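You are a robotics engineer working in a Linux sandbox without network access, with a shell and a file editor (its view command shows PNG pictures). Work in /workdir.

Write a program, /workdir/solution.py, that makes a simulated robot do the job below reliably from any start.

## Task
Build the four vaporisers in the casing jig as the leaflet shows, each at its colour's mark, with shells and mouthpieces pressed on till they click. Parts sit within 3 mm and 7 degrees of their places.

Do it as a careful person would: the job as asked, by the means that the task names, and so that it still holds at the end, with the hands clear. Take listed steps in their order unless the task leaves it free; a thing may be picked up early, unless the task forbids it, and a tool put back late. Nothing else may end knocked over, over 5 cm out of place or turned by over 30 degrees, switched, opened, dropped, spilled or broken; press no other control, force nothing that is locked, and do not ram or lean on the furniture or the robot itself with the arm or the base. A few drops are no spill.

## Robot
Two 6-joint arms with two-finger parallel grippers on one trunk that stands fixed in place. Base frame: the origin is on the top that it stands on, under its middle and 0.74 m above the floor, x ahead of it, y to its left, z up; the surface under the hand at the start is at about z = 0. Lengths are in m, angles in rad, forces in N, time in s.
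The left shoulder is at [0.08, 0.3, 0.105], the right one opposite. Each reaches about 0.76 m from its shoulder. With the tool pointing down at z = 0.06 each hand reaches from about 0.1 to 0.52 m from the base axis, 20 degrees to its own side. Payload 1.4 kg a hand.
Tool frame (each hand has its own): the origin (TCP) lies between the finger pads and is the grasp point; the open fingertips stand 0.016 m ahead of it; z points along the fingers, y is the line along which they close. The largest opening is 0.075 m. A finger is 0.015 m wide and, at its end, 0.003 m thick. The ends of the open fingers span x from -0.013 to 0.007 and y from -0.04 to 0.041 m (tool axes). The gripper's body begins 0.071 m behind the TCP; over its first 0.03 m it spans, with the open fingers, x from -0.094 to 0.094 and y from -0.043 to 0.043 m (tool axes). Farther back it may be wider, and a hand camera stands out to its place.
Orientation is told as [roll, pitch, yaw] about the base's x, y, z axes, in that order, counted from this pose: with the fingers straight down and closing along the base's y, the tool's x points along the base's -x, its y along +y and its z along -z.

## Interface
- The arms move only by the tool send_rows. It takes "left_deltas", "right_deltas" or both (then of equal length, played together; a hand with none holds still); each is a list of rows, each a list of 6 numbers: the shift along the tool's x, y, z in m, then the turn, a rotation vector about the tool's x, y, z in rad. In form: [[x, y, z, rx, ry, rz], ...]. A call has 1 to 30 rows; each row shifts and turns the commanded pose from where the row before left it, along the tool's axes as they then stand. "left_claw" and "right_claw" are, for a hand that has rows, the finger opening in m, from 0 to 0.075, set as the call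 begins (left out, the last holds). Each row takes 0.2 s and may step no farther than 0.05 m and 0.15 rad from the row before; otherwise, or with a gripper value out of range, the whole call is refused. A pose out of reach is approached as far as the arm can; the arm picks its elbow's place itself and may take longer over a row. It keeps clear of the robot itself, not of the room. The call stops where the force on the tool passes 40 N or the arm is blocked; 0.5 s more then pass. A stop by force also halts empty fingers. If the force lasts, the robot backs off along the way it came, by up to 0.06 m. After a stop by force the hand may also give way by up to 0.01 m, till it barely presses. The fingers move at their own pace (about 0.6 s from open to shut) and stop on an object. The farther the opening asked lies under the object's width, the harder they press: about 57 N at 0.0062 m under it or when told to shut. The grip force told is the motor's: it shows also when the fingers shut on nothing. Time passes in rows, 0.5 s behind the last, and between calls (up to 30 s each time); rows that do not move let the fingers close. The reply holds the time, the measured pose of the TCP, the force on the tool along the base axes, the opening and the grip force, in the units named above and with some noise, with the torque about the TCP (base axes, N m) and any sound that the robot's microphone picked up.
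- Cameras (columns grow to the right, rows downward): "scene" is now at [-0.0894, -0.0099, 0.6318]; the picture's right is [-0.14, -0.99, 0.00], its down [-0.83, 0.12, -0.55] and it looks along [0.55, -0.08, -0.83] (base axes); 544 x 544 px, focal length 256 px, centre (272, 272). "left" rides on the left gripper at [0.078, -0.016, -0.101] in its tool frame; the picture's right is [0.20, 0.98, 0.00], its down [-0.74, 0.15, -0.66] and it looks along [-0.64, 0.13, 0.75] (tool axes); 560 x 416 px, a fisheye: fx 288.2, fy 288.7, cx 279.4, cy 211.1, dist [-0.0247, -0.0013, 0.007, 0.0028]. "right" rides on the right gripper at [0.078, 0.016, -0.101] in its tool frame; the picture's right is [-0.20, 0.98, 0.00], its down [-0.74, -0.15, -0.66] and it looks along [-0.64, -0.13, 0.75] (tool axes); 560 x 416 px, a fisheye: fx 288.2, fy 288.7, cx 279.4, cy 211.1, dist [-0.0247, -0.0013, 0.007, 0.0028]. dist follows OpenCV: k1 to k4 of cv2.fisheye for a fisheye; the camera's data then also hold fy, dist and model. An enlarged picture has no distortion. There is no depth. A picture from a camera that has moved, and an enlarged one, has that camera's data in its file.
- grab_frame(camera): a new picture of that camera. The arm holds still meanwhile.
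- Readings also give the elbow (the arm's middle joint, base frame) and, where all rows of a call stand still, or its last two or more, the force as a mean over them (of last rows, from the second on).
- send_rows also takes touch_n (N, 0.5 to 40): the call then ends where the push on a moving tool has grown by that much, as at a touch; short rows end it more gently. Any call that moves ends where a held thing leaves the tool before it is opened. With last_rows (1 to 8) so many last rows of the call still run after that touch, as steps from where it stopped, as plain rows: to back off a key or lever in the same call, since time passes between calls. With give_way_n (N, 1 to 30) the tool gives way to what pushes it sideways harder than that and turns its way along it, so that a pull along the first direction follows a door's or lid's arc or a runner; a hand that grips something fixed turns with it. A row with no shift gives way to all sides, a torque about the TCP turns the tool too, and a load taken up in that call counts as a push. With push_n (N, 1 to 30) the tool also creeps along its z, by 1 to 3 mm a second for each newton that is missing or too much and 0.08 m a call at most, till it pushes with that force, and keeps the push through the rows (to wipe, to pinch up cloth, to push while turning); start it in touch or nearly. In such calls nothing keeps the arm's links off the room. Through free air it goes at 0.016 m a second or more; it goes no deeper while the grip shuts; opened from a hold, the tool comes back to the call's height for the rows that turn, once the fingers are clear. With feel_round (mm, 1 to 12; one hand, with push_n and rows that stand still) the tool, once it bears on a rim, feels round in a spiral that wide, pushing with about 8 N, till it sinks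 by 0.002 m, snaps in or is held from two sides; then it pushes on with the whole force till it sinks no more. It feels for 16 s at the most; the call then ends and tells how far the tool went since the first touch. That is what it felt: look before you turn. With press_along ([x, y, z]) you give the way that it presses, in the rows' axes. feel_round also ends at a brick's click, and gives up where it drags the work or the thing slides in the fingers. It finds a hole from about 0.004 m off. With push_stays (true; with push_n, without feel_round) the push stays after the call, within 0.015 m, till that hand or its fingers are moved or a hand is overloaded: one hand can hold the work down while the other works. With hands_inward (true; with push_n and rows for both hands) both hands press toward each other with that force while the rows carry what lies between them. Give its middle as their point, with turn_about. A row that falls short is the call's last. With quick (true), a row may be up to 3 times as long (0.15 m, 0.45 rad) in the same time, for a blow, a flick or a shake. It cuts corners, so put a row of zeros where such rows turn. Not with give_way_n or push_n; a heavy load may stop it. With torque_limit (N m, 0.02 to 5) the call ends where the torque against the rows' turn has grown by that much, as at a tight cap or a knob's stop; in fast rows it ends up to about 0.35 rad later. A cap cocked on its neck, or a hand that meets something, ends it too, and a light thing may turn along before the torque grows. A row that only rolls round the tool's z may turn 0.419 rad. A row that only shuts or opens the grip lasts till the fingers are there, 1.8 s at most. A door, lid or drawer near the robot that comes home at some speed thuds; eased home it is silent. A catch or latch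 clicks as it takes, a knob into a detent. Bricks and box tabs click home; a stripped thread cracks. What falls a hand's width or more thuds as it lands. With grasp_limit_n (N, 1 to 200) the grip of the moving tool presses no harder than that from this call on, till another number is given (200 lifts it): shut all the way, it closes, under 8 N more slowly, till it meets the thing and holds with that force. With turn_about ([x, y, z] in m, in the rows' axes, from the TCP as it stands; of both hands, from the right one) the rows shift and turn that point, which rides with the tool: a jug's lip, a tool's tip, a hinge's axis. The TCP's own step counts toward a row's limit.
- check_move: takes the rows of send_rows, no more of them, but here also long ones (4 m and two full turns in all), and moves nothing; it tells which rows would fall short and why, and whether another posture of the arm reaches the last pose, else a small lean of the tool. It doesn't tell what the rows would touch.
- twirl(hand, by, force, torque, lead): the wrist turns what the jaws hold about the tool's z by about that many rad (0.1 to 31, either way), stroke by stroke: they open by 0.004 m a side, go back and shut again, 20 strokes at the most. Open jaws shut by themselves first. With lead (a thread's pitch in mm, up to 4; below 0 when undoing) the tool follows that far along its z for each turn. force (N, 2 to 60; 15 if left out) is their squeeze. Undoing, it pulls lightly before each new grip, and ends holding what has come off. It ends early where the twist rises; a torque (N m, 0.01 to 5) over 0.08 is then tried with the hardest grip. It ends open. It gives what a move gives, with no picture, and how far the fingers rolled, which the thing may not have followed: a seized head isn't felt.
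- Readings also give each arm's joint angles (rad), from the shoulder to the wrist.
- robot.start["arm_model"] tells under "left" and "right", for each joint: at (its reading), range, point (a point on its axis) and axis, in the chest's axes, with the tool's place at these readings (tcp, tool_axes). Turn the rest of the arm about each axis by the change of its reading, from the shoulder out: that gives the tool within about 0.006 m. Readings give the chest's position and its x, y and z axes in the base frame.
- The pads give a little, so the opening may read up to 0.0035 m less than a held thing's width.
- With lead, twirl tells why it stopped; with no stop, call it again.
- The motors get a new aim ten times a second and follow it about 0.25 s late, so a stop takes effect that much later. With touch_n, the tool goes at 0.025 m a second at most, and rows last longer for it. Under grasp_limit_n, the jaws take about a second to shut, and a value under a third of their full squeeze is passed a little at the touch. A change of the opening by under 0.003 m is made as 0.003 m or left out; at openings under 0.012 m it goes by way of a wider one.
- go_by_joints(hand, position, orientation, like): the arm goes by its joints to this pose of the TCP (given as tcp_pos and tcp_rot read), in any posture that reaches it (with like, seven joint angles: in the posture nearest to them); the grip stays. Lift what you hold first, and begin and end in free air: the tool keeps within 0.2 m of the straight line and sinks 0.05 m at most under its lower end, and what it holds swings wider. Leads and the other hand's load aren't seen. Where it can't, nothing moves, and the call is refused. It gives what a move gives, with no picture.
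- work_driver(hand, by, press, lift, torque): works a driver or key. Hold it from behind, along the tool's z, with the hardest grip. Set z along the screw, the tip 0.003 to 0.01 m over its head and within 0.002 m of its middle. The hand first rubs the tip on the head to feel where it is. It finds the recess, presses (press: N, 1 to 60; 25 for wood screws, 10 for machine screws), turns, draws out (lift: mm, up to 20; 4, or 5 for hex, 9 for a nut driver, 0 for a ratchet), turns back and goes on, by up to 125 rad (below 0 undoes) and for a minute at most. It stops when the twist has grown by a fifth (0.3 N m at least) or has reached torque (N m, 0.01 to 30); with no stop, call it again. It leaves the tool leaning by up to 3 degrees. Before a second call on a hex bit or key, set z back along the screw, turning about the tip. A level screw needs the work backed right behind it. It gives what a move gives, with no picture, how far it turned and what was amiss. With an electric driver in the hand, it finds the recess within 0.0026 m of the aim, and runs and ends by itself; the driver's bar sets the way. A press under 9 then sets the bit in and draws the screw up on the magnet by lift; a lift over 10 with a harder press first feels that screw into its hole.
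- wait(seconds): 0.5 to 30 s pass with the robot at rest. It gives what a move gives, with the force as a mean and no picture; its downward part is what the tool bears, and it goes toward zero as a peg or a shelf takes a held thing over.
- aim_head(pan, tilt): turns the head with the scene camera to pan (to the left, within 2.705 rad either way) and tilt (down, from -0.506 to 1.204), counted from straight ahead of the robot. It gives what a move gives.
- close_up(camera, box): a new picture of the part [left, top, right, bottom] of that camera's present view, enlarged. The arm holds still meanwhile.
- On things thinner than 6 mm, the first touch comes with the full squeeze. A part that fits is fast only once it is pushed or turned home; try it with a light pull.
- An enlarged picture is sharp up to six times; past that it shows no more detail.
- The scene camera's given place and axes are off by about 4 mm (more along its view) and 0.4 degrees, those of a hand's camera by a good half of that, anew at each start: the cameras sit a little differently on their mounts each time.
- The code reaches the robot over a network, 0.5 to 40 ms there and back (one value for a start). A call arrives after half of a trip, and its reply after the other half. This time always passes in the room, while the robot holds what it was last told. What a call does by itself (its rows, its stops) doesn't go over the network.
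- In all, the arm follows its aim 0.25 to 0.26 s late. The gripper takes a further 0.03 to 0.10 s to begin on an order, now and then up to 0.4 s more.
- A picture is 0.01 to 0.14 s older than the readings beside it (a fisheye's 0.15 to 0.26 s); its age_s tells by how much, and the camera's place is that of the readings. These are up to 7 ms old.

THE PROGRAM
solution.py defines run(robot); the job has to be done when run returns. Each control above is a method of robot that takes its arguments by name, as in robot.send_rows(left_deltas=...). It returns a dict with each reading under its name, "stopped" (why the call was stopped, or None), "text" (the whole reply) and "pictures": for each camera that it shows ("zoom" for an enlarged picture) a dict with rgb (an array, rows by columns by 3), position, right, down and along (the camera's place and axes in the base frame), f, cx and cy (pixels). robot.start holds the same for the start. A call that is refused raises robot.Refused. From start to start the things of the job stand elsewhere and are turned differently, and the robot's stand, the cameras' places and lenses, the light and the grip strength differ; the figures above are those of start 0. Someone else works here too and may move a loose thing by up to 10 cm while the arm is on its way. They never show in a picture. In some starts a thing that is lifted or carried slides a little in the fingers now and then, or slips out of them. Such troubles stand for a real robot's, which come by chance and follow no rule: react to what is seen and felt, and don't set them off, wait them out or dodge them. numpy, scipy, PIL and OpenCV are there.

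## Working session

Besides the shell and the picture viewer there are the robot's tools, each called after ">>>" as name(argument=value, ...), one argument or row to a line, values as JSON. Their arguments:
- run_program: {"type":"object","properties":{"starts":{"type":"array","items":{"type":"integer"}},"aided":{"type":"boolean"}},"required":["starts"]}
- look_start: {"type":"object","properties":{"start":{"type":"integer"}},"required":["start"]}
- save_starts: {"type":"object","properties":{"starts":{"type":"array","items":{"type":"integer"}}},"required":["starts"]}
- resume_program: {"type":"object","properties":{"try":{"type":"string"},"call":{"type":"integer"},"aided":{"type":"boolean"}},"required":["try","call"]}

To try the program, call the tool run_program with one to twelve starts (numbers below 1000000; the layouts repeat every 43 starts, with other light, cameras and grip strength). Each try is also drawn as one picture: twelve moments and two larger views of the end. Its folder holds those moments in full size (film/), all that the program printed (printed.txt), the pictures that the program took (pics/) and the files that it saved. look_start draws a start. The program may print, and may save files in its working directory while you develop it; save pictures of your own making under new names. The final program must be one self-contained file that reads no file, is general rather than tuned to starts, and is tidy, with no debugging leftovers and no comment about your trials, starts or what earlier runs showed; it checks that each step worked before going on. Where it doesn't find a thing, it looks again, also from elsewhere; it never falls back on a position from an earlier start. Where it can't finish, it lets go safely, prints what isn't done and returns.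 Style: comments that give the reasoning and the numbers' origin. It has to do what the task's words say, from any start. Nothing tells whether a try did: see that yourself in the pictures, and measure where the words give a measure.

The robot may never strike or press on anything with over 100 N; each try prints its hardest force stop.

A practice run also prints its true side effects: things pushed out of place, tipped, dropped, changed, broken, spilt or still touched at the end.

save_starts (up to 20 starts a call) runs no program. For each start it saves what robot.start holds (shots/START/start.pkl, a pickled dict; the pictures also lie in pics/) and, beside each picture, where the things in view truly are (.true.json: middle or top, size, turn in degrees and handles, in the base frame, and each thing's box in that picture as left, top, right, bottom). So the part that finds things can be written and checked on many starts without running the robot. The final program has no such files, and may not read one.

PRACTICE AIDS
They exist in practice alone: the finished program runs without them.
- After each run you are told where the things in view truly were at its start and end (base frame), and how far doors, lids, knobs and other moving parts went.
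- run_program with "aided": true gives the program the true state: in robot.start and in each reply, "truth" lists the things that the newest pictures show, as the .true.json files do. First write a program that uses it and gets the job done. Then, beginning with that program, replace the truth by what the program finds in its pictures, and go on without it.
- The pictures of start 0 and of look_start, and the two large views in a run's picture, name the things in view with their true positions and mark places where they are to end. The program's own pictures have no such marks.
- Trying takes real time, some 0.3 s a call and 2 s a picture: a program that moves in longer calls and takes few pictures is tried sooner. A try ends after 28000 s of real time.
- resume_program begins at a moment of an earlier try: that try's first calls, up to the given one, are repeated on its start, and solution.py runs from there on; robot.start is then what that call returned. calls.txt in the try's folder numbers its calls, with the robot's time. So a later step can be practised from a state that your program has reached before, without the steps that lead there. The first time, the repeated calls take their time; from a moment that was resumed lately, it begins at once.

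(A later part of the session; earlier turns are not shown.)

```bash
cd /workdir && cat src/f_arm.py
```

```text
from e_find import *  # DEV

# ---------------------------------------------------------------------------
# The arms. Links and ranges are those of robot.start["arm_model"]; all six joints
# stand at zero with the arm straight up, and functions take stacks of postures.
# ---------------------------------------------------------------------------
AXES = (2, 1, 1, 1, 0, 2)
LINKS = np.array([(0, 0, 0), (20, 0, 0), (0, 0, 264), (-60, 0, 245), (0, 0, 73.9), (0, 0, 0)]) * MM
FLANGE = shift(44 * MM, 0, 166.4 * MM)
KINK = np.arctan2(60, 245)  # the elbow's angle when the arm is stretched
# Each range is cut short of its stop, and the elbow's of the stretched arm.
LOWEST = np.array([-2.5, -1.45, KINK + 0.25, -1.5, -1.42, -2.0])
HIGHEST = np.array([2.5, 1.95, 2.98, 1.5, 1.42, 2.0])
PARKED = np.array([0, -0.45, 1.3, 0.9, 0, 0])  # folded high over its own foot
# Rough weights (link, place along it in m, kg): only the way they bend the joints counts.
WEIGHTS = ((1, 0.13, 1.2), (2, 0.13, 1.0), (3, 0.05, 0.45), (4, 0.0, 0.4), (5, 0.07, 0.7))
WIDE = 75 * MM


class Trouble(Exception):
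    """A step went wrong in a way that a new look at the bench may mend."""


def link_frames(foot, Q):
    """The pose of each link and, last, of the tool."""
    frames, T = [], foot
    for j, axis in enumerate(AXES):
        a, b = (axis + 1) % 3, (axis + 2) % 3
        M = np.zeros(Q.shape[:-1] + (4, 4)) + shift(*LINKS[j])
        M[..., a, a] = M[..., b, b] = np.cos(Q[..., j])
        M[..., b, a] = np.sin(Q[..., j])
        M[..., a, b] = -M[..., b, a]
        T = T @ M
        frames.append(T)
    return frames + [T @ FLANGE]


def joints_for(foot, T):
    """The joint angles that put the tool at T; NaN where it is too far."""
    T = inv(foot) @ T
    R = T[..., :3, :3]
    wrist = T[..., :3, 3] - R @ FLANGE[:3, 3]
    swing = np.arctan2(wrist[..., 1], wrist[..., 0])
    c, s = np.cos(swing)[..., None], np.sin(swing)[..., None]
    outward, across = c * R[..., 0, :] + s * R[..., 1, :], c * R[..., 1, :] - s * R[..., 0, :]
    pitch = (np.arctan2(outward[..., 2], R[..., 2, 2]) + 1) % (2 * np.pi) - 1
    x = np.hypot(wrist[..., 0], wrist[..., 1]) - LINKS[1, 0] - LINKS[4, 2] * np.sin(pitch)
    z = wrist[..., 2] - LINKS[4, 2] * np.cos(pitch)
    upper, fore = LINKS[2, 2], norm(LINKS[3])
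    cosine = (x * x + z * z - upper ** 2 - fore ** 2) / (2 * upper * fore)
    bend = np.arccos(np.where(np.abs(cosine) <= 1, cosine, np.nan))
    shoulder = np.arctan2(x, z) - np.arctan2(fore * np.sin(bend), upper + fore * np.cos(bend))
    return np.stack([swing, shoulder, bend + KINK, pitch - shoulder - bend - KINK,
                     -np.arcsin(np.clip(across[..., 2], -1, 1)), np.arctan2(across[..., 0], across[..., 1])], -1)


def gravity_torques(Q):
    """What the arm's weight puts on the four middle joints (N m)."""
    frames = link_frames(np.eye(4), Q)
    torques = np.zeros(Q.shape[:-1] + (4,))
    for link, along, mass in WEIGHTS:
        for j in range(1, min(link, 4) + 1):
            lever = frames[link][..., :3, 3] + along * frames[link][..., :3, 2] - frames[j][..., :3, 3]
            axis = frames[j][..., :3, AXES[j]]
            torques[..., j - 1] += 9.81 * mass * (lever[..., 0] * axis[..., 1] - lever[..., 1] * axis[..., 0])
    return torques


def levers(frames, P):
    """For each joint, the torque that a unit of force at point P puts on it, as a row."""
    return np.stack([np.cross(F[..., :3, axis], P - F[..., :3, 3]) for F, axis in zip(frames, AXES)], -2)


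def between(A, B, step, turn=0.1):
    """Poses on the straight way from A to B, without A."""
    d = gap(A, B)
    n = max(1, int(np.ceil(max(norm(d[:3]) / step, norm(d[3:]) / turn))))
    return [nudge(A, d * k / n) for k in range(1, n + 1)]


class Arm:
    """One arm, with what its camera has taught about where its readings are wrong.

    `errors` holds the nudge of the foot (6), the joints' offsets (6), the give of the four
    middle joints under the arm's weight (4) and the nudge of the camera on its mount (6);
    `doubt` is their covariance. Postures and poses are true ones unless called readings.
    """

    # The offsets give the 2 to 6 degrees that the hand is said to be off; most of it is in the wrist.
    DOUBT = np.diag(np.r_[np.array([6, 6, 3]) * MM, np.array([0.4, 0.4, 0.6, 1, 1, 1.2, 3, 3, 3]) * DEG,
                          np.array([0.04, 0.04, 0.2, 0.5]) * DEG, [2.5 * MM] * 3, [0.3 * DEG] * 3] ** 2)
    GIVE = np.array([0.05, 0.05, 0.35, 0.9]) * DEG  # per N m, seen as the camera's sag over many postures
    # N m per rad: from the force read against the command's lead, with the fingers on the bench.
    STIFFNESS = np.array([300, 260, 300, 13, 13, 10])
    REST = spread(0.7, 0.2)  # what this model leaves unexplained

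    def __init__(self, robot, hand):
        self.robot, self.hand, self.reply = robot, hand, robot.start
        self.side = 1 if hand == "left" else -1
        self.errors, self.doubt = np.r_[np.zeros(12), self.GIVE, np.zeros(6)], self.DOUBT.copy()
        self.read_foot = shift(0.06, 0.3 * self.side, 0.105)
        picture = robot.start["pictures"][hand]
        self.gains = white_balance(picture["rgb"])
        self.lens = View(picture, self.gains)
        self.told_mount = inv(self.reading) @ self.lens.C
        self.aim = self.reading  # the commanded pose, by dead reckoning
        self.free_lead = np.zeros(6)
        self.opening = WIDE
        self.held = self.in_hand = None  # the part in the fingers, and its pose in the tool's frame
        self.sounds = []

    def read(self, name):
        return self.reply[f"{self.hand}_{name}"]

    @property
    def reading(self):
        roll, pitch, yaw = self.read("tcp_rot")
        return pose(rz(yaw) @ ry(pitch) @ rx(roll) @ DOWN, self.read("tcp_pos"))

    @property
    def force(self):
        return np.array(self.reply.get(f"{self.hand}_mean force", self.read("ft_force")))

    @property
    def foot(self):
        return nudge(self.read_foot, self.errors[:6])

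    @property
    def mount(self):
        return nudge(self.told_mount, self.errors[16:])

    @property
    def posture(self):
        Q = joints_for(self.read_foot, self.reading)
        return Q + self.bend(Q, self.errors)

    @property
    def tool(self):
        return link_frames(self.foot, self.posture)[-1]

    @staticmethod
    def bend(Q, errors):
        """True joint angles less their readings."""
        bend = np.zeros(Q.shape) + errors[6:12]
        bend[..., 1:5] += errors[12:16] * gravity_torques(Q)
        return bend

    def camera(self, errors=None, Q=None):
        """The camera's pose, at the present or other joint readings."""
        errors = self.errors if errors is None else errors
        Q = joints_for(self.read_foot, self.reading) if Q is None else Q
        tool = link_frames(nudge(self.read_foot, errors[:6]), Q + self.bend(Q, errors))[-1]
        return tool @ nudge(self.told_mount, errors[16:])

    def as_read(self, Q):
        return Q - self.bend(Q - self.bend(Q, self.errors), self.errors)

    def strain(self, Q):
        """0 for a posture well inside the joints' ranges, up to 1 at their ends, inf beyond."""
        Q = Q - self.errors[6:12]
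        spare = np.minimum(Q - LOWEST, HIGHEST - Q).min(-1)
        return np.where(spare > 0, ramp(-spare, -0.25, 0) ** 2, np.inf)

    # -- Moving ---------------------------------------------------------------

    def send(self, poses, opening=None, **options):
        """Commands the poses one per row; returns why the arm stopped short, or None."""
        if opening is not None:
            self.opening = float(np.clip(opening, 0, WIDE))
            options[f"{self.hand}_claw"] = self.opening
        for first in range(0, len(poses), 30):
            start, chunk = self.aim, poses[first:first + 30]
            steps = [inv(A) @ B for A, B in zip([start, *chunk], chunk)]
            rows = [[float(x) for x in (*D[:3, 3], *rotvec(D[:3, :3]))] for D in steps]
            self.reply = self.robot.send_rows(**{f"{self.hand}_deltas": rows}, **options)
            self.aim, text = chunk[-1], self.reply["text"]
            self.sounds += [word for word in ("snap", "click", "thud") if word in text]
            dev.reply(self)  # DEV
            why = self.reply["stopped"] or ("out of reach" if "out of reach" in text else None)
            if why and "row's line" in text:
                way = gap(start, self.aim)
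                share = (self.reading - start)[:3, 3] @ way[:3] / (way[:3] @ way[:3] + 1e-12)
                self.aim = nudge(start, way * min(share, 1))
            elif why or "push_n" in options:
                self.aim = self.reading
            if why:
                return why
        return None

    def stay(self, rows=1, opening=None, **options):
        return self.send([self.aim] * rows, opening, **options)

    def follow(self, path, opening=None):
        """Goes through true postures, one per row."""
        lag = gap(self.aim, self.reading)
        if norm(lag[:3]) > 4 * MM or norm(lag[3:]) > 1.5 * DEG:  # more than friction explains
            self.aim = self.reading
        poses = [self.aim]
        for T in link_frames(self.read_foot, self.as_read(np.array(path)))[-1]:
            poses += between(poses[-1], T, 0.049, 0.148)
        why = self.send(poses[1:] + poses[-1:], opening)
        if why:
            raise Trouble(f"the {self.hand} arm stopped on its way: {why}")

    def reading_for(self, T):
        Q = joints_for(self.foot, T)
        if np.isnan(Q).any():
            raise Trouble(f"the {self.hand} arm is too short")
        return link_frames(self.read_foot, self.as_read(Q))[-1]

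    def line(self, *stops, start=None, step=12 * MM, opening=None, rest=0, **options):
        """Goes straight from stop to stop. The command keeps its present lead over the tool, which
        counts as being at `start` if that is given: so it does not pull at what guides it."""
        poses, start = [self.aim], self.reading if start is None else self.reading_for(start)
        for T in stops:
            poses += between(poses[-1], nudge(self.aim, gap(start, self.reading_for(T))), step)
        return self.send(poses[1:] + poses[-1:] * rest, opening, **options)

    def bear(self, point, newtons):
        """Presses down harder on a point by so much, without pushing it sideways.

        Each joint is a spring, so its command has to lead by its torque over its stiffness.
        """
        Q = joints_for(self.read_foot, self.reading)
        torques = -newtons * levers(link_frames(self.foot, self.posture), point)[:, 2]
        lead = gap(self.reading, link_frames(self.read_foot, Q + torques / self.STIFFNESS)[-1])
        poses = between(self.aim, nudge(self.aim, lead), 2 * MM)
        return self.send(poses + poses[-1:])

    def ease(self):
        """Takes the push off: the command goes back to the lead that it had in free air."""
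        return self.send(between(self.aim, nudge(self.reading, self.free_lead), 4 * MM))

    def sink(self, T, depths, limit=3.5):
        """From pose T, goes down to each depth in turn till it meets something; True if it has.

        The arm gives by about 4 N for each mm, so short steps keep the touch gentle. The robot's
        own stop at a touch is fooled by the joints' friction, and shifts the hand sideways.
        """
        for above, depth in zip([0, *depths], depths):
            guard = dict(touch_n=12) if depth - above > 4 * MM else {}
            why = self.line(shift(z=-depth) @ T, start=shift(z=-above) @ T, step=5 * MM if guard else 1.3 * MM, **guard)
            dev.say("      sink %.1f" % (depth / MM), dev.six(gap(T, self.tool)), self.force)  # DEV
            if why or self.force[2] > limit:
                return True
        return False

    def settle(self, T, within=0.5 * MM, tries=3):
        """Friction leaves each move off by about 0.5 mm, at random: tries again till it is near."""
        for _ in range(tries):
            off = gap(self.tool, T) * [1, 1, 0.6, 1, 1, 1]
            if norm(off[:3]) < within and norm(off[3:]) < 0.7 * DEG:
                break
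            self.line(T)
        self.free_lead = gap(self.reading, self.aim)

    # -- Looking --------------------------------------------------------------

    def look(self, points=None, margin=0.0):
        """A picture that holds the points with a margin, enlarged if they allow it."""
        C, side = self.camera(), np.inf
        if points is not None:
            P = apply(inv(C), points)
            uv = self.lens.project(P)
            side = max(np.ptp(uv, axis=0).max() + 2 * margin * self.lens.f[0] / norm(P.mean(0)), 100)
        if side > self.lens.size.min():
            picture = self.robot.grab_frame(camera=self.hand)["pictures"][self.hand]
        else:
            low = np.clip((uv.min(0) + uv.max(0) - side) / 2, 0, self.lens.size - side)
            box = [float(x) for x in (*low, *(low + side))]
            picture = self.robot.close_up(camera=self.hand, box=box)["pictures"]["zoom"]
        self.gains = white_balance(picture["rgb"], self.gains)
        return View(picture, self.gains, C)

    def screens(self):
        """The fingers and what they hold, as things that hide others from the camera."""
        tool = self.tool
        things = [Thing("fingers", fingers_shape(round(self.read("gripper_width"), 4)), tool)]
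        return things + ([Thing("load", self.held.shape, tool @ self.in_hand)] if self.held else [])

    def slopes(self, seen):
        """How a pose in the camera's frame, seen(errors), changes with each of the errors."""
        now = seen(self.errors)
        return np.stack([gap(now, seen(self.errors + 1e-5 * e)) for e in np.eye(len(self.errors))], 1) / 1e-5

    def learn(self, slopes, prior, guess, fit):
        """A Kalman step on the errors, from a fit that began at guess +- prior."""
        lever = self.doubt @ slopes.T
        self.errors = self.errors + lever @ np.linalg.solve(prior, gap(guess, fit.T))
        self.doubt = self.doubt - lever @ np.linalg.solve(np.eye(6) + fit.info @ prior, fit.info) @ lever.T
        self.doubt = (self.doubt + self.doubt.T) / 2
        self.doubt[:16, :16] += 5e-4 * self.DOUBT[:16, :16]  # never grow too sure of a rough model

    def learn_mount(self):
        """Finds the camera's place on the hand from the fingers' outline; True if that worked."""
        fingers = self.screens()[0]
        view = self.look(apply(fingers.T, np.vstack([p.corners for p in fingers.shape.pieces[1::3]])), 22 * MM)
        slopes = self.slopes(lambda errors: inv(nudge(self.told_mount, errors[16:])))
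        guess, prior = inv(self.mount), slopes @ self.doubt @ slopes.T + spread(0.2, 0.1)
        slack = 1.5 * MM + 3 * np.sqrt(prior[0, 0])
        fit = Fit(view, fingers.shape, guess, prior, slack=slack)
        dev.fit(view, fit, "fingers")  # DEV
        if fit.support > 0.6:
            self.learn(slopes, prior, guess, fit)
        return fit.support > 0.6

    def find(self, view, shape, T, doubt, others, trust=0.65):
        """Fits a thing that is believed at T +- doubt, and learns from it if the fit is good.

        The result's `world` is where this arm has to go to meet the thing, its own errors
        included, and `doubt` the covariance of that.
        """
        Q = joints_for(self.read_foot, self.reading)
        slopes = self.slopes(lambda errors: inv(self.camera(errors, Q)) @ T)
        back = inv(self.camera())
        R = turn6(back[:3, :3])
        guess, prior = back @ T, slopes @ self.doubt @ slopes.T + self.REST + R @ doubt @ R.T
        slack = 1.5 * MM + 2.5 * np.sqrt(prior[0, 0] + prior[1, 1])
        others = [(o.shape, back @ o.T) for o in list(others) + self.screens()]
        fit = Fit(view, shape, guess, prior, others, slack)
        off = gap(guess, fit.T)
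        fit.surprise = float(np.sqrt(off @ np.linalg.solve(prior, off)))
        if fit.support > trust and fit.count > 40 and fit.surprise < 5:
            self.learn(slopes, prior, guess, fit)
        view.C = self.camera()
        fit.world = view.C @ fit.T
        fit.doubt = R.T @ np.linalg.inv(fit.info + np.linalg.inv(prior)) @ R
        return fit
```

```bash
cd /workdir && cat src/g_plan.py
```

```text
from f_arm import *  # DEV
from scipy.sparse.csgraph import dijkstra  # DEV
from scipy.spatial.distance import cdist  # DEV


# ---------------------------------------------------------------------------
# Planning: the robot as balls, routes between postures, and the choice of grips.
# ---------------------------------------------------------------------------
def finger_balls():
    """Balls (x, y, z, radius) that fill one finger; y counts from the opening."""
    sections, balls = np.array(FINGER[::-1], float).T, []
    for z, count in ((14.5, 4), (11, 5), (6, 5), (0, 5), (-8, 5), (-18, 5), (-30, 5), (-43, 5), (-58, 6)):
        x0, x1, y0, y1 = (np.interp(z, sections[0], column) for column in sections[1:])
        r = (y1 - y0) / 2
        balls += [(x, y0 + r, z, r) for x in np.linspace(x0 + r, x1 - r, count)]
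    # The corners that meet the bench first when the hand leans.
    return np.array(balls + [(-8.4, 1.4, 15, 1), (6, 1.4, 15, 1), (6, 2, 8, 1.5), (-89, 12, -57, 7)]) * MM


FINGER_BALLS = finger_balls()
# The gripper's body and motor, and the camera on its strut (y as for the right hand).
BODY_BALLS = np.array([(x, y, -88, 22) for x in (-77, -45, -13) for y in (-28, 0, 28)]
                      + [(-44, 0, -120, 40), (20, 4, -118, 20), (52, 10, -112, 18), (81, 16, -107, 20)]) * MM
# Link, and a ball in its frame: the upper arm first, then elbow, forearm and wrist.
LINK_BALLS = [(1, (0, 0, z), 46) for z in (70, 135, 200)] + [(2, (0, 0, 0), 56), (2, (-55, 0, 20), 50)] \
    + [(2, (-60, 0, z), 46) for z in (90, 165)] + [(3, (0, 0, 0), 50), (3, (-40, 0, 70), 45), (4, (0, 0, 10), 45)]
# The head's pole leans back from its foot between the arms.
POLE_BALLS = np.array([(5 - 0.28 * z, 0, z, 40) for z in range(30, 620, 45)] + [(-100, 0, 650, 90)]) * MM
FAR = 40 * MM  # more room than this counts as free


def hand_balls(opening, side):
    """The hand's balls in the tool's frame, for one opening or a stack of them."""
    finger = FINGER_BALLS + np.asarray(opening)[..., None, None] / 2 * [0, 1, 0, 0]
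    body = np.broadcast_to(BODY_BALLS * [1, -side, 1, 1], finger.shape[:-2] + BODY_BALLS.shape)
    return np.concatenate([finger, finger * [1, -1, 1, 1], body], -2)


def placed(T, balls):
    """Balls moved by stacks of poses."""
    P = balls[..., :3] @ np.swapaxes(T[..., :3, :3], -1, -2) + T[..., None, :3, 3]
    return np.concatenate([P, np.broadcast_to(balls[..., 3:], P.shape[:-1] + (1,))], -1)


def arm_balls(arm, Q, hand):
    frames = link_frames(arm.foot, Q)
    links = [placed(frames[link], np.array([[*at, r]]) * MM) for link, at, r in LINK_BALLS]
    return np.concatenate(links + [placed(frames[-1], hand)], -2)


def foot_balls(arm):
    return placed(arm.foot, np.array([(0, 0, -75, 50), (0, 0, -40, 50), (15, 0, 0, 55)]) * MM)


def room_among(things, balls):
    """How far each ball is from the nearest thing, up to FAR."""
    flat = balls.reshape(-1, 4)
    P, r = np.ascontiguousarray(flat[:, :3]), flat[:, 3]
    room = np.full(len(P), FAR)
    if len(P) and things:
        reach = cdist([t.middle for t in things], P) - r
        for thing, distance in zip(things, reach):
            near = np.flatnonzero(distance < thing.shape.radius + FAR)
            if len(near):
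                distance = thing.shape.distance(apply(inv(thing.T), P[near])) - r[near]
                room[near] = np.minimum(room[near], distance)
    return room.reshape(balls.shape[:-1])


class Space:
    """What one arm has to keep clear of while the other is parked."""

    def __init__(self, arm, other, things, floor=0.0):
        self.arm, self.things, self.floor = arm, list(things), floor
        parked = arm_balls(other, PARKED, BODY_BALLS)
        self.robot = np.vstack([POLE_BALLS, foot_balls(other), parked])

    def rooms(self, Q, opening, load=None):
        """For each posture, the room to things and the room over the bench.

        `load` is the held shape with its pose in the tool's frame.
        """
        hand = hand_balls(opening, self.arm.side)
        if load is not None:
            points = apply(load[1], load[0].points[::len(load[0].points) // 70])
            hand = np.vstack([hand, np.c_[points, np.full(len(points), MM)]])
        balls = arm_balls(self.arm, Q, hand)
        room = room_among(self.things, balls).min(-1)
        flat, n = balls.reshape(-1, 4), len(LINK_BALLS)
        apart = (cdist(flat[:, :3], self.robot[:, :3]) - self.robot[:, 3]).min(1) - flat[:, 3]
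        room = np.minimum(room, apart.reshape(balls.shape[:-1]).min(-1))
        own = np.concatenate([np.broadcast_to(foot_balls(self.arm), Q.shape[:-1] + (3, 4)), balls[..., :3, :]], -2)
        tip = balls[..., n - 3:, None, :]
        apart = np.linalg.norm(tip[..., :3] - own[..., None, :, :3], axis=-1) - tip[..., 3] - own[..., None, :, 3]
        return np.minimum(room, apart.min((-1, -2))), (balls[..., n - 7:, 2] - balls[..., n - 7:, 3]).min(-1) - self.floor

    def room(self, Q, opening, load=None):
        return np.minimum(*self.rooms(Q, opening, load))

    REACH = np.array([0.4, 0.45, 0.35, 0.26, 0.24, 0.13])  # about how far a radian moves the hand

    def route(self, start, goal, opening, load, rng):
        """Postures, one per row, from start to goal; the rows are short where room is scarce."""
        ends = np.array([start, goal])
        end_room = np.maximum(self.room(ends, opening, load), MM)
        raised = joints_for(self.arm.foot, np.array([shift(z=z) @ T for T in link_frames(self.arm.foot, ends)[-1]
                                                     for z in (0.02, 0.045, 0.08, 0.13)]))
        edges = {}

        def edge(a, b):
            key = a.tobytes() + b.tobytes()
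            if key not in edges:
                Q = np.linspace(a, b, 2 + int(norm((b - a) * self.REACH) / (12 * MM)))
                edges[key] = Q, self.room(Q, opening, load)
            return edges[key]

        # Corners are cut and the arm trails by some mm, so 25 mm is asked for, less near the ends.
        for care, count in ((1, 30), (1, 70), (0.6, 70), (0.3, 120)):
            share = rng.choice([0, 1, *rng.random(3)], (4 * count, 1))
            picks = start + share * (goal - start) + [0, -0.2, -0.15, 0, 0, 0] \
                + rng.normal(size=(4 * count, 6)) * 0.3 * rng.random((4 * count, 1)) ** 0.5 * count / 50
            picks = np.vstack([raised, picks, PARKED])
            picks = picks[np.isfinite(self.arm.strain(picks))]
            nodes = np.vstack([ends, picks[self.room(picks, opening, load) > 0.7 * care * end_room.min()][:count]])
            length = cdist(nodes * self.REACH, nodes * self.REACH) + 0.04
            for _ in range(3 * count):
                total, before = dijkstra(length, indices=1, return_predecessors=True)
                if np.isinf(total[0]):
                    break
                stops = [0]
                while stops[-1] != 1:
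                    stops.append(before[stops[-1]])
                for i, j in zip(stops, stops[1:]):
                    Q, room = edge(nodes[i], nodes[j])
                    away = cdist(Q * self.REACH, ends * self.REACH)
                    need = care * np.minimum((0.7 * end_room + 0.25 * away).min(1), 25 * MM)
                    if ((room < need) & (away.min(1) > 8 * MM)).any():
                        length[i, j] = length[j, i] = np.inf
                        break
                else:
                    legs = [edge(nodes[i], nodes[j]) for i, j in zip(stops, stops[1:])]
                    return self.timed(np.vstack([leg[0] for leg in legs]), np.concatenate([leg[1] for leg in legs]))
        raise Trouble(f"no free way for the {self.arm.hand} arm")

    def timed(self, Q, room):
        """A densely sampled way as rows, each within the interface's limits."""
        T = link_frames(self.arm.foot, Q)[-1]
        turn = Rotation.from_matrix(np.swapaxes(T[:-1, :3, :3], 1, 2) @ T[1:, :3, :3]).magnitude()
        rows = np.max([np.linalg.norm(np.diff(T[:, :3, 3], axis=0), axis=1) / 0.046, turn / 0.14,
                       np.linalg.norm(np.diff(Q, axis=0) * self.REACH, axis=1)
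                       / np.clip(1.6 * room[1:], 14 * MM, 64 * MM)], axis=0)
        clock = np.r_[0, np.cumsum(rows + 1e-9)]
        ticks = np.linspace(0, clock[-1], int(np.ceil(clock[-1])) + 1)[1:]
        return np.array([np.interp(ticks, clock, q) for q in Q.T]).T

    def vantages(self, point, distances, rng, count=2500):
        """Free postures from which the hand's camera sees the point beyond the fingers."""
        arm = self.arm
        sight = -unit(rng.normal(size=(count, 3)) * [1, 1, 0] * 0.5 + UP)
        right = unit(np.cross(sight, rng.normal(size=(count, 3))))
        C = np.zeros((count, 4, 4)) + np.eye(4)
        # The fingers fill the picture's lower half, so the point is kept 18 degrees above its middle.
        C[:, :3, :3] = np.stack([right, np.cross(sight, right), sight], -1) @ rx(-18 * DEG)
        C[:, :3, 3] = point - sight * rng.uniform(*distances, (count, 1))
        Q = joints_for(arm.foot, C @ inv(arm.mount))
        keep = np.flatnonzero(arm.strain(Q) < 0.3)[:200]
        Q, eye = Q[keep], C[keep, :3, 3]
        ray = point + np.linspace(0.2, 0.9, 12)[:, None, None] * (eye - point)
        foot = foot_balls(arm)
        clear = room_among(self.things, np.concatenate([ray, np.zeros(ray.shape[:2] + (1,))], -1)).min(0) > 10 * MM
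        clear &= (np.linalg.norm(ray[:, :, None] - foot[:, :3], axis=-1) > foot[:, 3]).all((0, 2))
        return Q[clear & (self.room(Q, arm.opening) > 22 * MM)]


TIP = FINGER[0][0] * MM  # the fingertips, ahead of the TCP
BACK = 32 * MM  # from this far back the hand looks at a part, and so far it withdraws
LIFT = 25 * MM
HOVER = 14 * MM  # over what a part goes onto, the hand first looks from this height
SPARES = ((7 * MM, 0.0), (4 * MM, 0.25), (2.2 * MM, 0.9))  # room between finger and part, and its cost


class Grips:
    """The ways to take a kind of part, as poses G of the tool in the part's frame.

    A hold is (axis that the fingers close along, width, heights of its middle, cost, bites),
    a bite being how far the tips pass that middle. The tool may come from any side about the axis.
    """

    def __init__(self, kind, *holds):
        found = []
        for axis, width, heights, cost, bites in holds:
            for height, bite, angle, flip in itertools.product(heights, bites, np.arange(-180, 180, 6) * DEG, (1, -1)):
                y = flip * np.eye(3)[axis]
                z = -rot(y * angle) @ UP
                G = pose(np.array([np.cross(y, z), y, z]).T, height * MM * UP + (bite * MM - TIP) * z)
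                shallow = 0.8 * (max(bites) - bite) / max(max(bites) - min(bites), 1)
                found.append((G, width * MM, height * MM, abs(angle), cost + shallow + 0.02 * abs(height - heights[0])))
        G, width, *rest = (np.array(column) for column in zip(*found))
        # Fingers that go 1 mm too deep must still not meet a wider piece of the part.
        balls = placed(G @ shift(z=MM), hand_balls(width + 0.8 * MM, 1))
        shape = next(iter(kind.shapes.values()))
        free = [(shape.distance(b[:, :3]) > b[:, 3]).all() for b in balls]
        self.G, self.width, self.height, self.lean, self.cost = (column[free] for column in (G, width, *rest))
        self.family = np.unique(self.G[:, :3, :3].round(3).reshape(-1, 9) + 0.0, axis=0, return_inverse=True)[1].ravel()
        self.lowest = placed(self.G, hand_balls(self.width, 1))


@functools.lru_cache
def grips_of(kind):
    holds = {CAP: [(1, 24, [7.5], -0.4, [0.5]), (0, 38, [7.5], 0, [0.5]),
                   (1, 19.5, [14.5], 1.4, [1, 0]), (0, 33.7, [14.5], 1.8, [1, 0])],
             CORE: [(1, 18.4, [57, 63], 0, [8, 4, 1.5]), (0, 31.6, [57, 63], 0.4, [8, 4, 1.5])],
             SHELL: [(1, 24, [60, 48, 36], 0, [7, 3]), (0, 38, [60, 66, 48, 36], 0.4, [7, 3])],
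             SEAL: [(1, 9.6, [10.5], 0, [4, 2, 0.5]), (0, 16, [10.5], 0.4, [4, 2, 0.5])],
             MOUTHPIECE: [(1, 10.4, [26], 0, [4, 2]), (0, 23, [24.5], 1.2, [4, 2]),
                          (0, 38, [9], 0.3, [6, 4, 2]), (1, 24, [9], 0.5, [2, 0.5])]}
    return Grips(kind, *holds[kind])


class Move:
    """One carry: which arm takes which part with which grip, and where it lets it go.

    `rest` is the pose that the part then settles in on the bench, None if it is built in.
    """

    def __init__(self, cost=np.inf, arm=None, part=None, grip=0, spare=0.0, target=None, release=0.0, rest=None):
        self.cost, self.arm, self.part, self.target, self.rest = cost, arm, part, target, rest
        if part:
            grips = grips_of(part.kind)
            self.G, self.width, self.height = grips.G[grip], grips.width[grip], grips.height[grip]
            self.opening, self.release = self.width + 2 * spare, self.width + 2 * release


def cheapest(moves):
    return min(moves, key=lambda move: move.cost, default=Move())


class Planner:
    """Chooses grips and, where one grip will not do, places to set the part down between them.

    Costs come as one number for each grip, inf where that grip cannot be had.
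    """

    REGRIP = 1.5  # the cost of setting a part down and taking it again

    def __init__(self, arms, things, part):
        self.arms, self.part, self.grips = arms, part, grips_of(part.kind)
        self.things = [t for t in things if t is not part]
        self.spaces = {arm: Space(arm, other, self.things) for arm, other in zip(arms, arms[::-1])}

    def above_bench(self, T):
        balls = self.grips.lowest
        return (balls[..., :3] @ T[2, :3] + T[2, 3] - balls[..., 3]).min(-1) > 1.2 * MM

    def rate(self, arm, T, wanted=True, rise=LIFT):
        """The cost of each wanted grip on the part at T, and the spare opening that it has there."""
        cost, spare = np.full(len(self.grips.G), np.inf), np.zeros(len(self.grips.G))
        index = np.flatnonzero(wanted & self.above_bench(T))
        tool = T @ self.grips.G[index]
        stops = [tool, tool @ shift(z=-BACK / 3), tool @ shift(z=-BACK), shift(z=rise / 2) @ tool, shift(z=rise) @ tool]
        Q = joints_for(arm.foot, np.array(stops))
        strain = arm.strain(Q).max(0)
        again = np.isfinite(strain)
        for extra, price in SPARES:
            index, Q, strain = index[again], Q[:, again], strain[again]
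            if len(index) == 0:
                break
            room, floor = (r.min(0) for r in self.spaces[arm].rooms(Q, self.grips.width[index] + 2 * extra))
            now = price + strain + 2 * ramp(-room, -7 * MM, -MM) ** 2 + 0.5 * ramp(-floor, -3 * MM, -MM)
            better = (room > 1.2 * MM) & (floor > MM) & (now < cost[index])
            cost[index[better]], spare[index[better]] = now[better], extra
            again = (room < 7 * MM) & (room > -8 * MM)
        return cost, spare

    def picks(self):
        rated = {arm: self.rate(arm, self.part.T) for arm in self.arms}
        return {arm: (cost + self.grips.cost, spare) for arm, (cost, spare) in rated.items()}

    def can_pick(self):
        return any(np.isfinite(cost).any() for cost, _ in self.picks.values())

    def builds(self, seat):
        """(arm, seat, costs, spares) for each way round that the part may sit."""
        kind, builds = self.part.kind, []
        for arm, T in itertools.product(self.arms, [seat, seat @ pose(rz(np.pi))][:1 + kind.symmetric]):
            cost, spare = self.rate(arm, shift(z=kind.drop) @ T, self.grips.lean < kind.lean, kind.rise + HOVER)
            # The wrist is soft: a push goes straight down only if the wrist stands over the part.
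            wrist = levers(link_frames(arm.foot, joints_for(arm.foot, T @ self.grips.G)), T[:3, 3])[:, 3:, 2]
            builds.append((arm, T, cost + np.nan_to_num(wrist ** 2).sum(1) / kind.lever ** 2, spare))
        return builds

    def spots(self):
        """Free places on the bench, the roomiest first, with what each costs."""
        xy = np.stack(np.meshgrid(np.arange(0.1, 0.48, 0.015), np.arange(-0.5, 0.5, 0.015)), -1).reshape(-1, 2)
        room = room_among(self.things, np.c_[xy, np.full(len(xy), 5 * MM), np.full(len(xy), 28 * MM)])
        chosen = []
        for i in np.argsort(-room, kind="stable")[:(room > 0).sum()]:
            if np.linalg.norm(xy[chosen] - xy[i], axis=1).min(initial=1) > 0.05:
                chosen.append(i)
        return xy[chosen], 0.6 * (1 - room[chosen] / FAR)

    def places(self):
        """Poses to let the part go in, the poses that it then comes to rest in, and their costs."""
        kind, shape, found = self.part.kind, self.part.shape, []
        xy, prices = self.spots()
        for R, tilt, price in kind.ways_down:
            held, down = resting(shape, rx(tilt) @ R, np.zeros(2)), resting(shape, R, np.zeros(2))
            down[:2, 3] += (apply(held, shape.corners) - apply(down, shape.corners))[np.argmin(shape.corners @ held[2, :3]), :2] * [0, 1]
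            for (x, y), extra in zip(xy, prices):
                for yaw in np.arange(0, 360, 30) * DEG:
                    T = pose(rz(yaw), (x, y, 0))
                    found.append((T @ held, T @ down, price + extra))
        return [np.array(column) for column in zip(*found)]

    def table(self, arm, places):
        """The cost of each grip at each of many places, with no look at the things around.

        Grips that differ only by some millimetres along the part are reckoned as one.
        """
        table = np.full((len(places), len(self.grips.G)), np.inf, np.float32)
        tilts = np.round(places[:, 2, :3], 3)
        for tilt in np.unique(tilts, axis=0):
            rows = np.flatnonzero((tilts == tilt).all(1))
            usable = np.flatnonzero(self.above_bench(places[rows[0]]))
            _, first, same = np.unique(self.grips.family[usable], return_index=True, return_inverse=True)
            tool = places[rows, None] @ self.grips.G[usable[first]]
            strain = arm.strain(joints_for(arm.foot, np.array([tool, tool @ shift(z=-BACK)]))).max(0)
            table[np.ix_(rows, usable)] = strain[:, same]
        return table

    def by_way_of(self, builds=None, wish=0.0):
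        """The best move to a free place, with what it costs to go on from there to the `builds`."""
        held, down, price = self.places
        price = price + wish + self.REGRIP
        puts = {arm: self.table(arm, held) for arm in self.arms}
        onward, after = {}, 0.0
        if builds:
            takes = {arm: self.table(arm, down) + self.grips.cost for arm in self.arms}
            onward = {arm: np.min([cost for a, _, cost, _ in builds if a is arm], axis=0) for arm in self.arms}
            for further in (True, True, False):  # it may have to be set down twice more
                after = np.min([(takes[arm] + onward[arm]).min(1) for arm in self.arms], axis=0)
                if further:
                    onward = {arm: np.minimum(onward[arm], (puts[arm] + (price + after + 1)[:, None]).min(0))
                              for arm in self.arms}
        hoped = np.min([(puts[arm] + self.picks[arm][0]).min(1) for arm in self.arms], axis=0) + price + after
        best = Move()
        for tried in range(80):
            k = hoped.argmin()
            if hoped[k] >= best.cost - 0.2 or (tried > 10 and np.isfinite(best.cost)):
                break
            rest = np.inf if builds else 0
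            for arm, cost in onward.items():
                hope = takes[arm][k] + cost
                wanted = np.isfinite(hope) & (hope <= np.sort(hope)[50])
                rest = min(rest, (self.rate(arm, down[k], wanted)[0] + self.grips.cost + cost).min())
            for arm in self.arms if np.isfinite(rest) else ():
                cost, spare = self.picks[arm]
                hope = puts[arm][k] + cost
                put, release = self.rate(arm, held[k], np.isfinite(hope) & (hope <= np.sort(hope)[50]))
                total = cost + put + price[k] + rest
                i = total.argmin()
                best = cheapest([best, Move(total[i], arm, self.part, i, spare[i], held[k], release[i], down[k])])
            # What was wrong with this place is likely to be wrong with its neighbours, too.
            hoped += 0.15 * (np.linalg.norm(held[:, :3, 3] - held[k, :3, 3], axis=1) < 0.04)
            hoped[k] = np.inf
        return best

    def to_seat(self, seat):
        """The first move of the best way to build the part in; its cost is inf if there is none."""
        if not self.can_pick():
            return Move()
        builds, moves = self.builds(seat), []
        for arm, T, cost, release in builds:
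            total = self.picks[arm][0] + cost
            i = total.argmin()
            moves.append(Move(total[i], arm, self.part, i, self.picks[arm][1][i], T, release[i]))
        if cheapest(moves).cost > self.REGRIP + 1 and any(np.isfinite(cost).any() for _, _, cost, _ in builds):
            moves.append(self.by_way_of(builds))
        return cheapest(moves)
```

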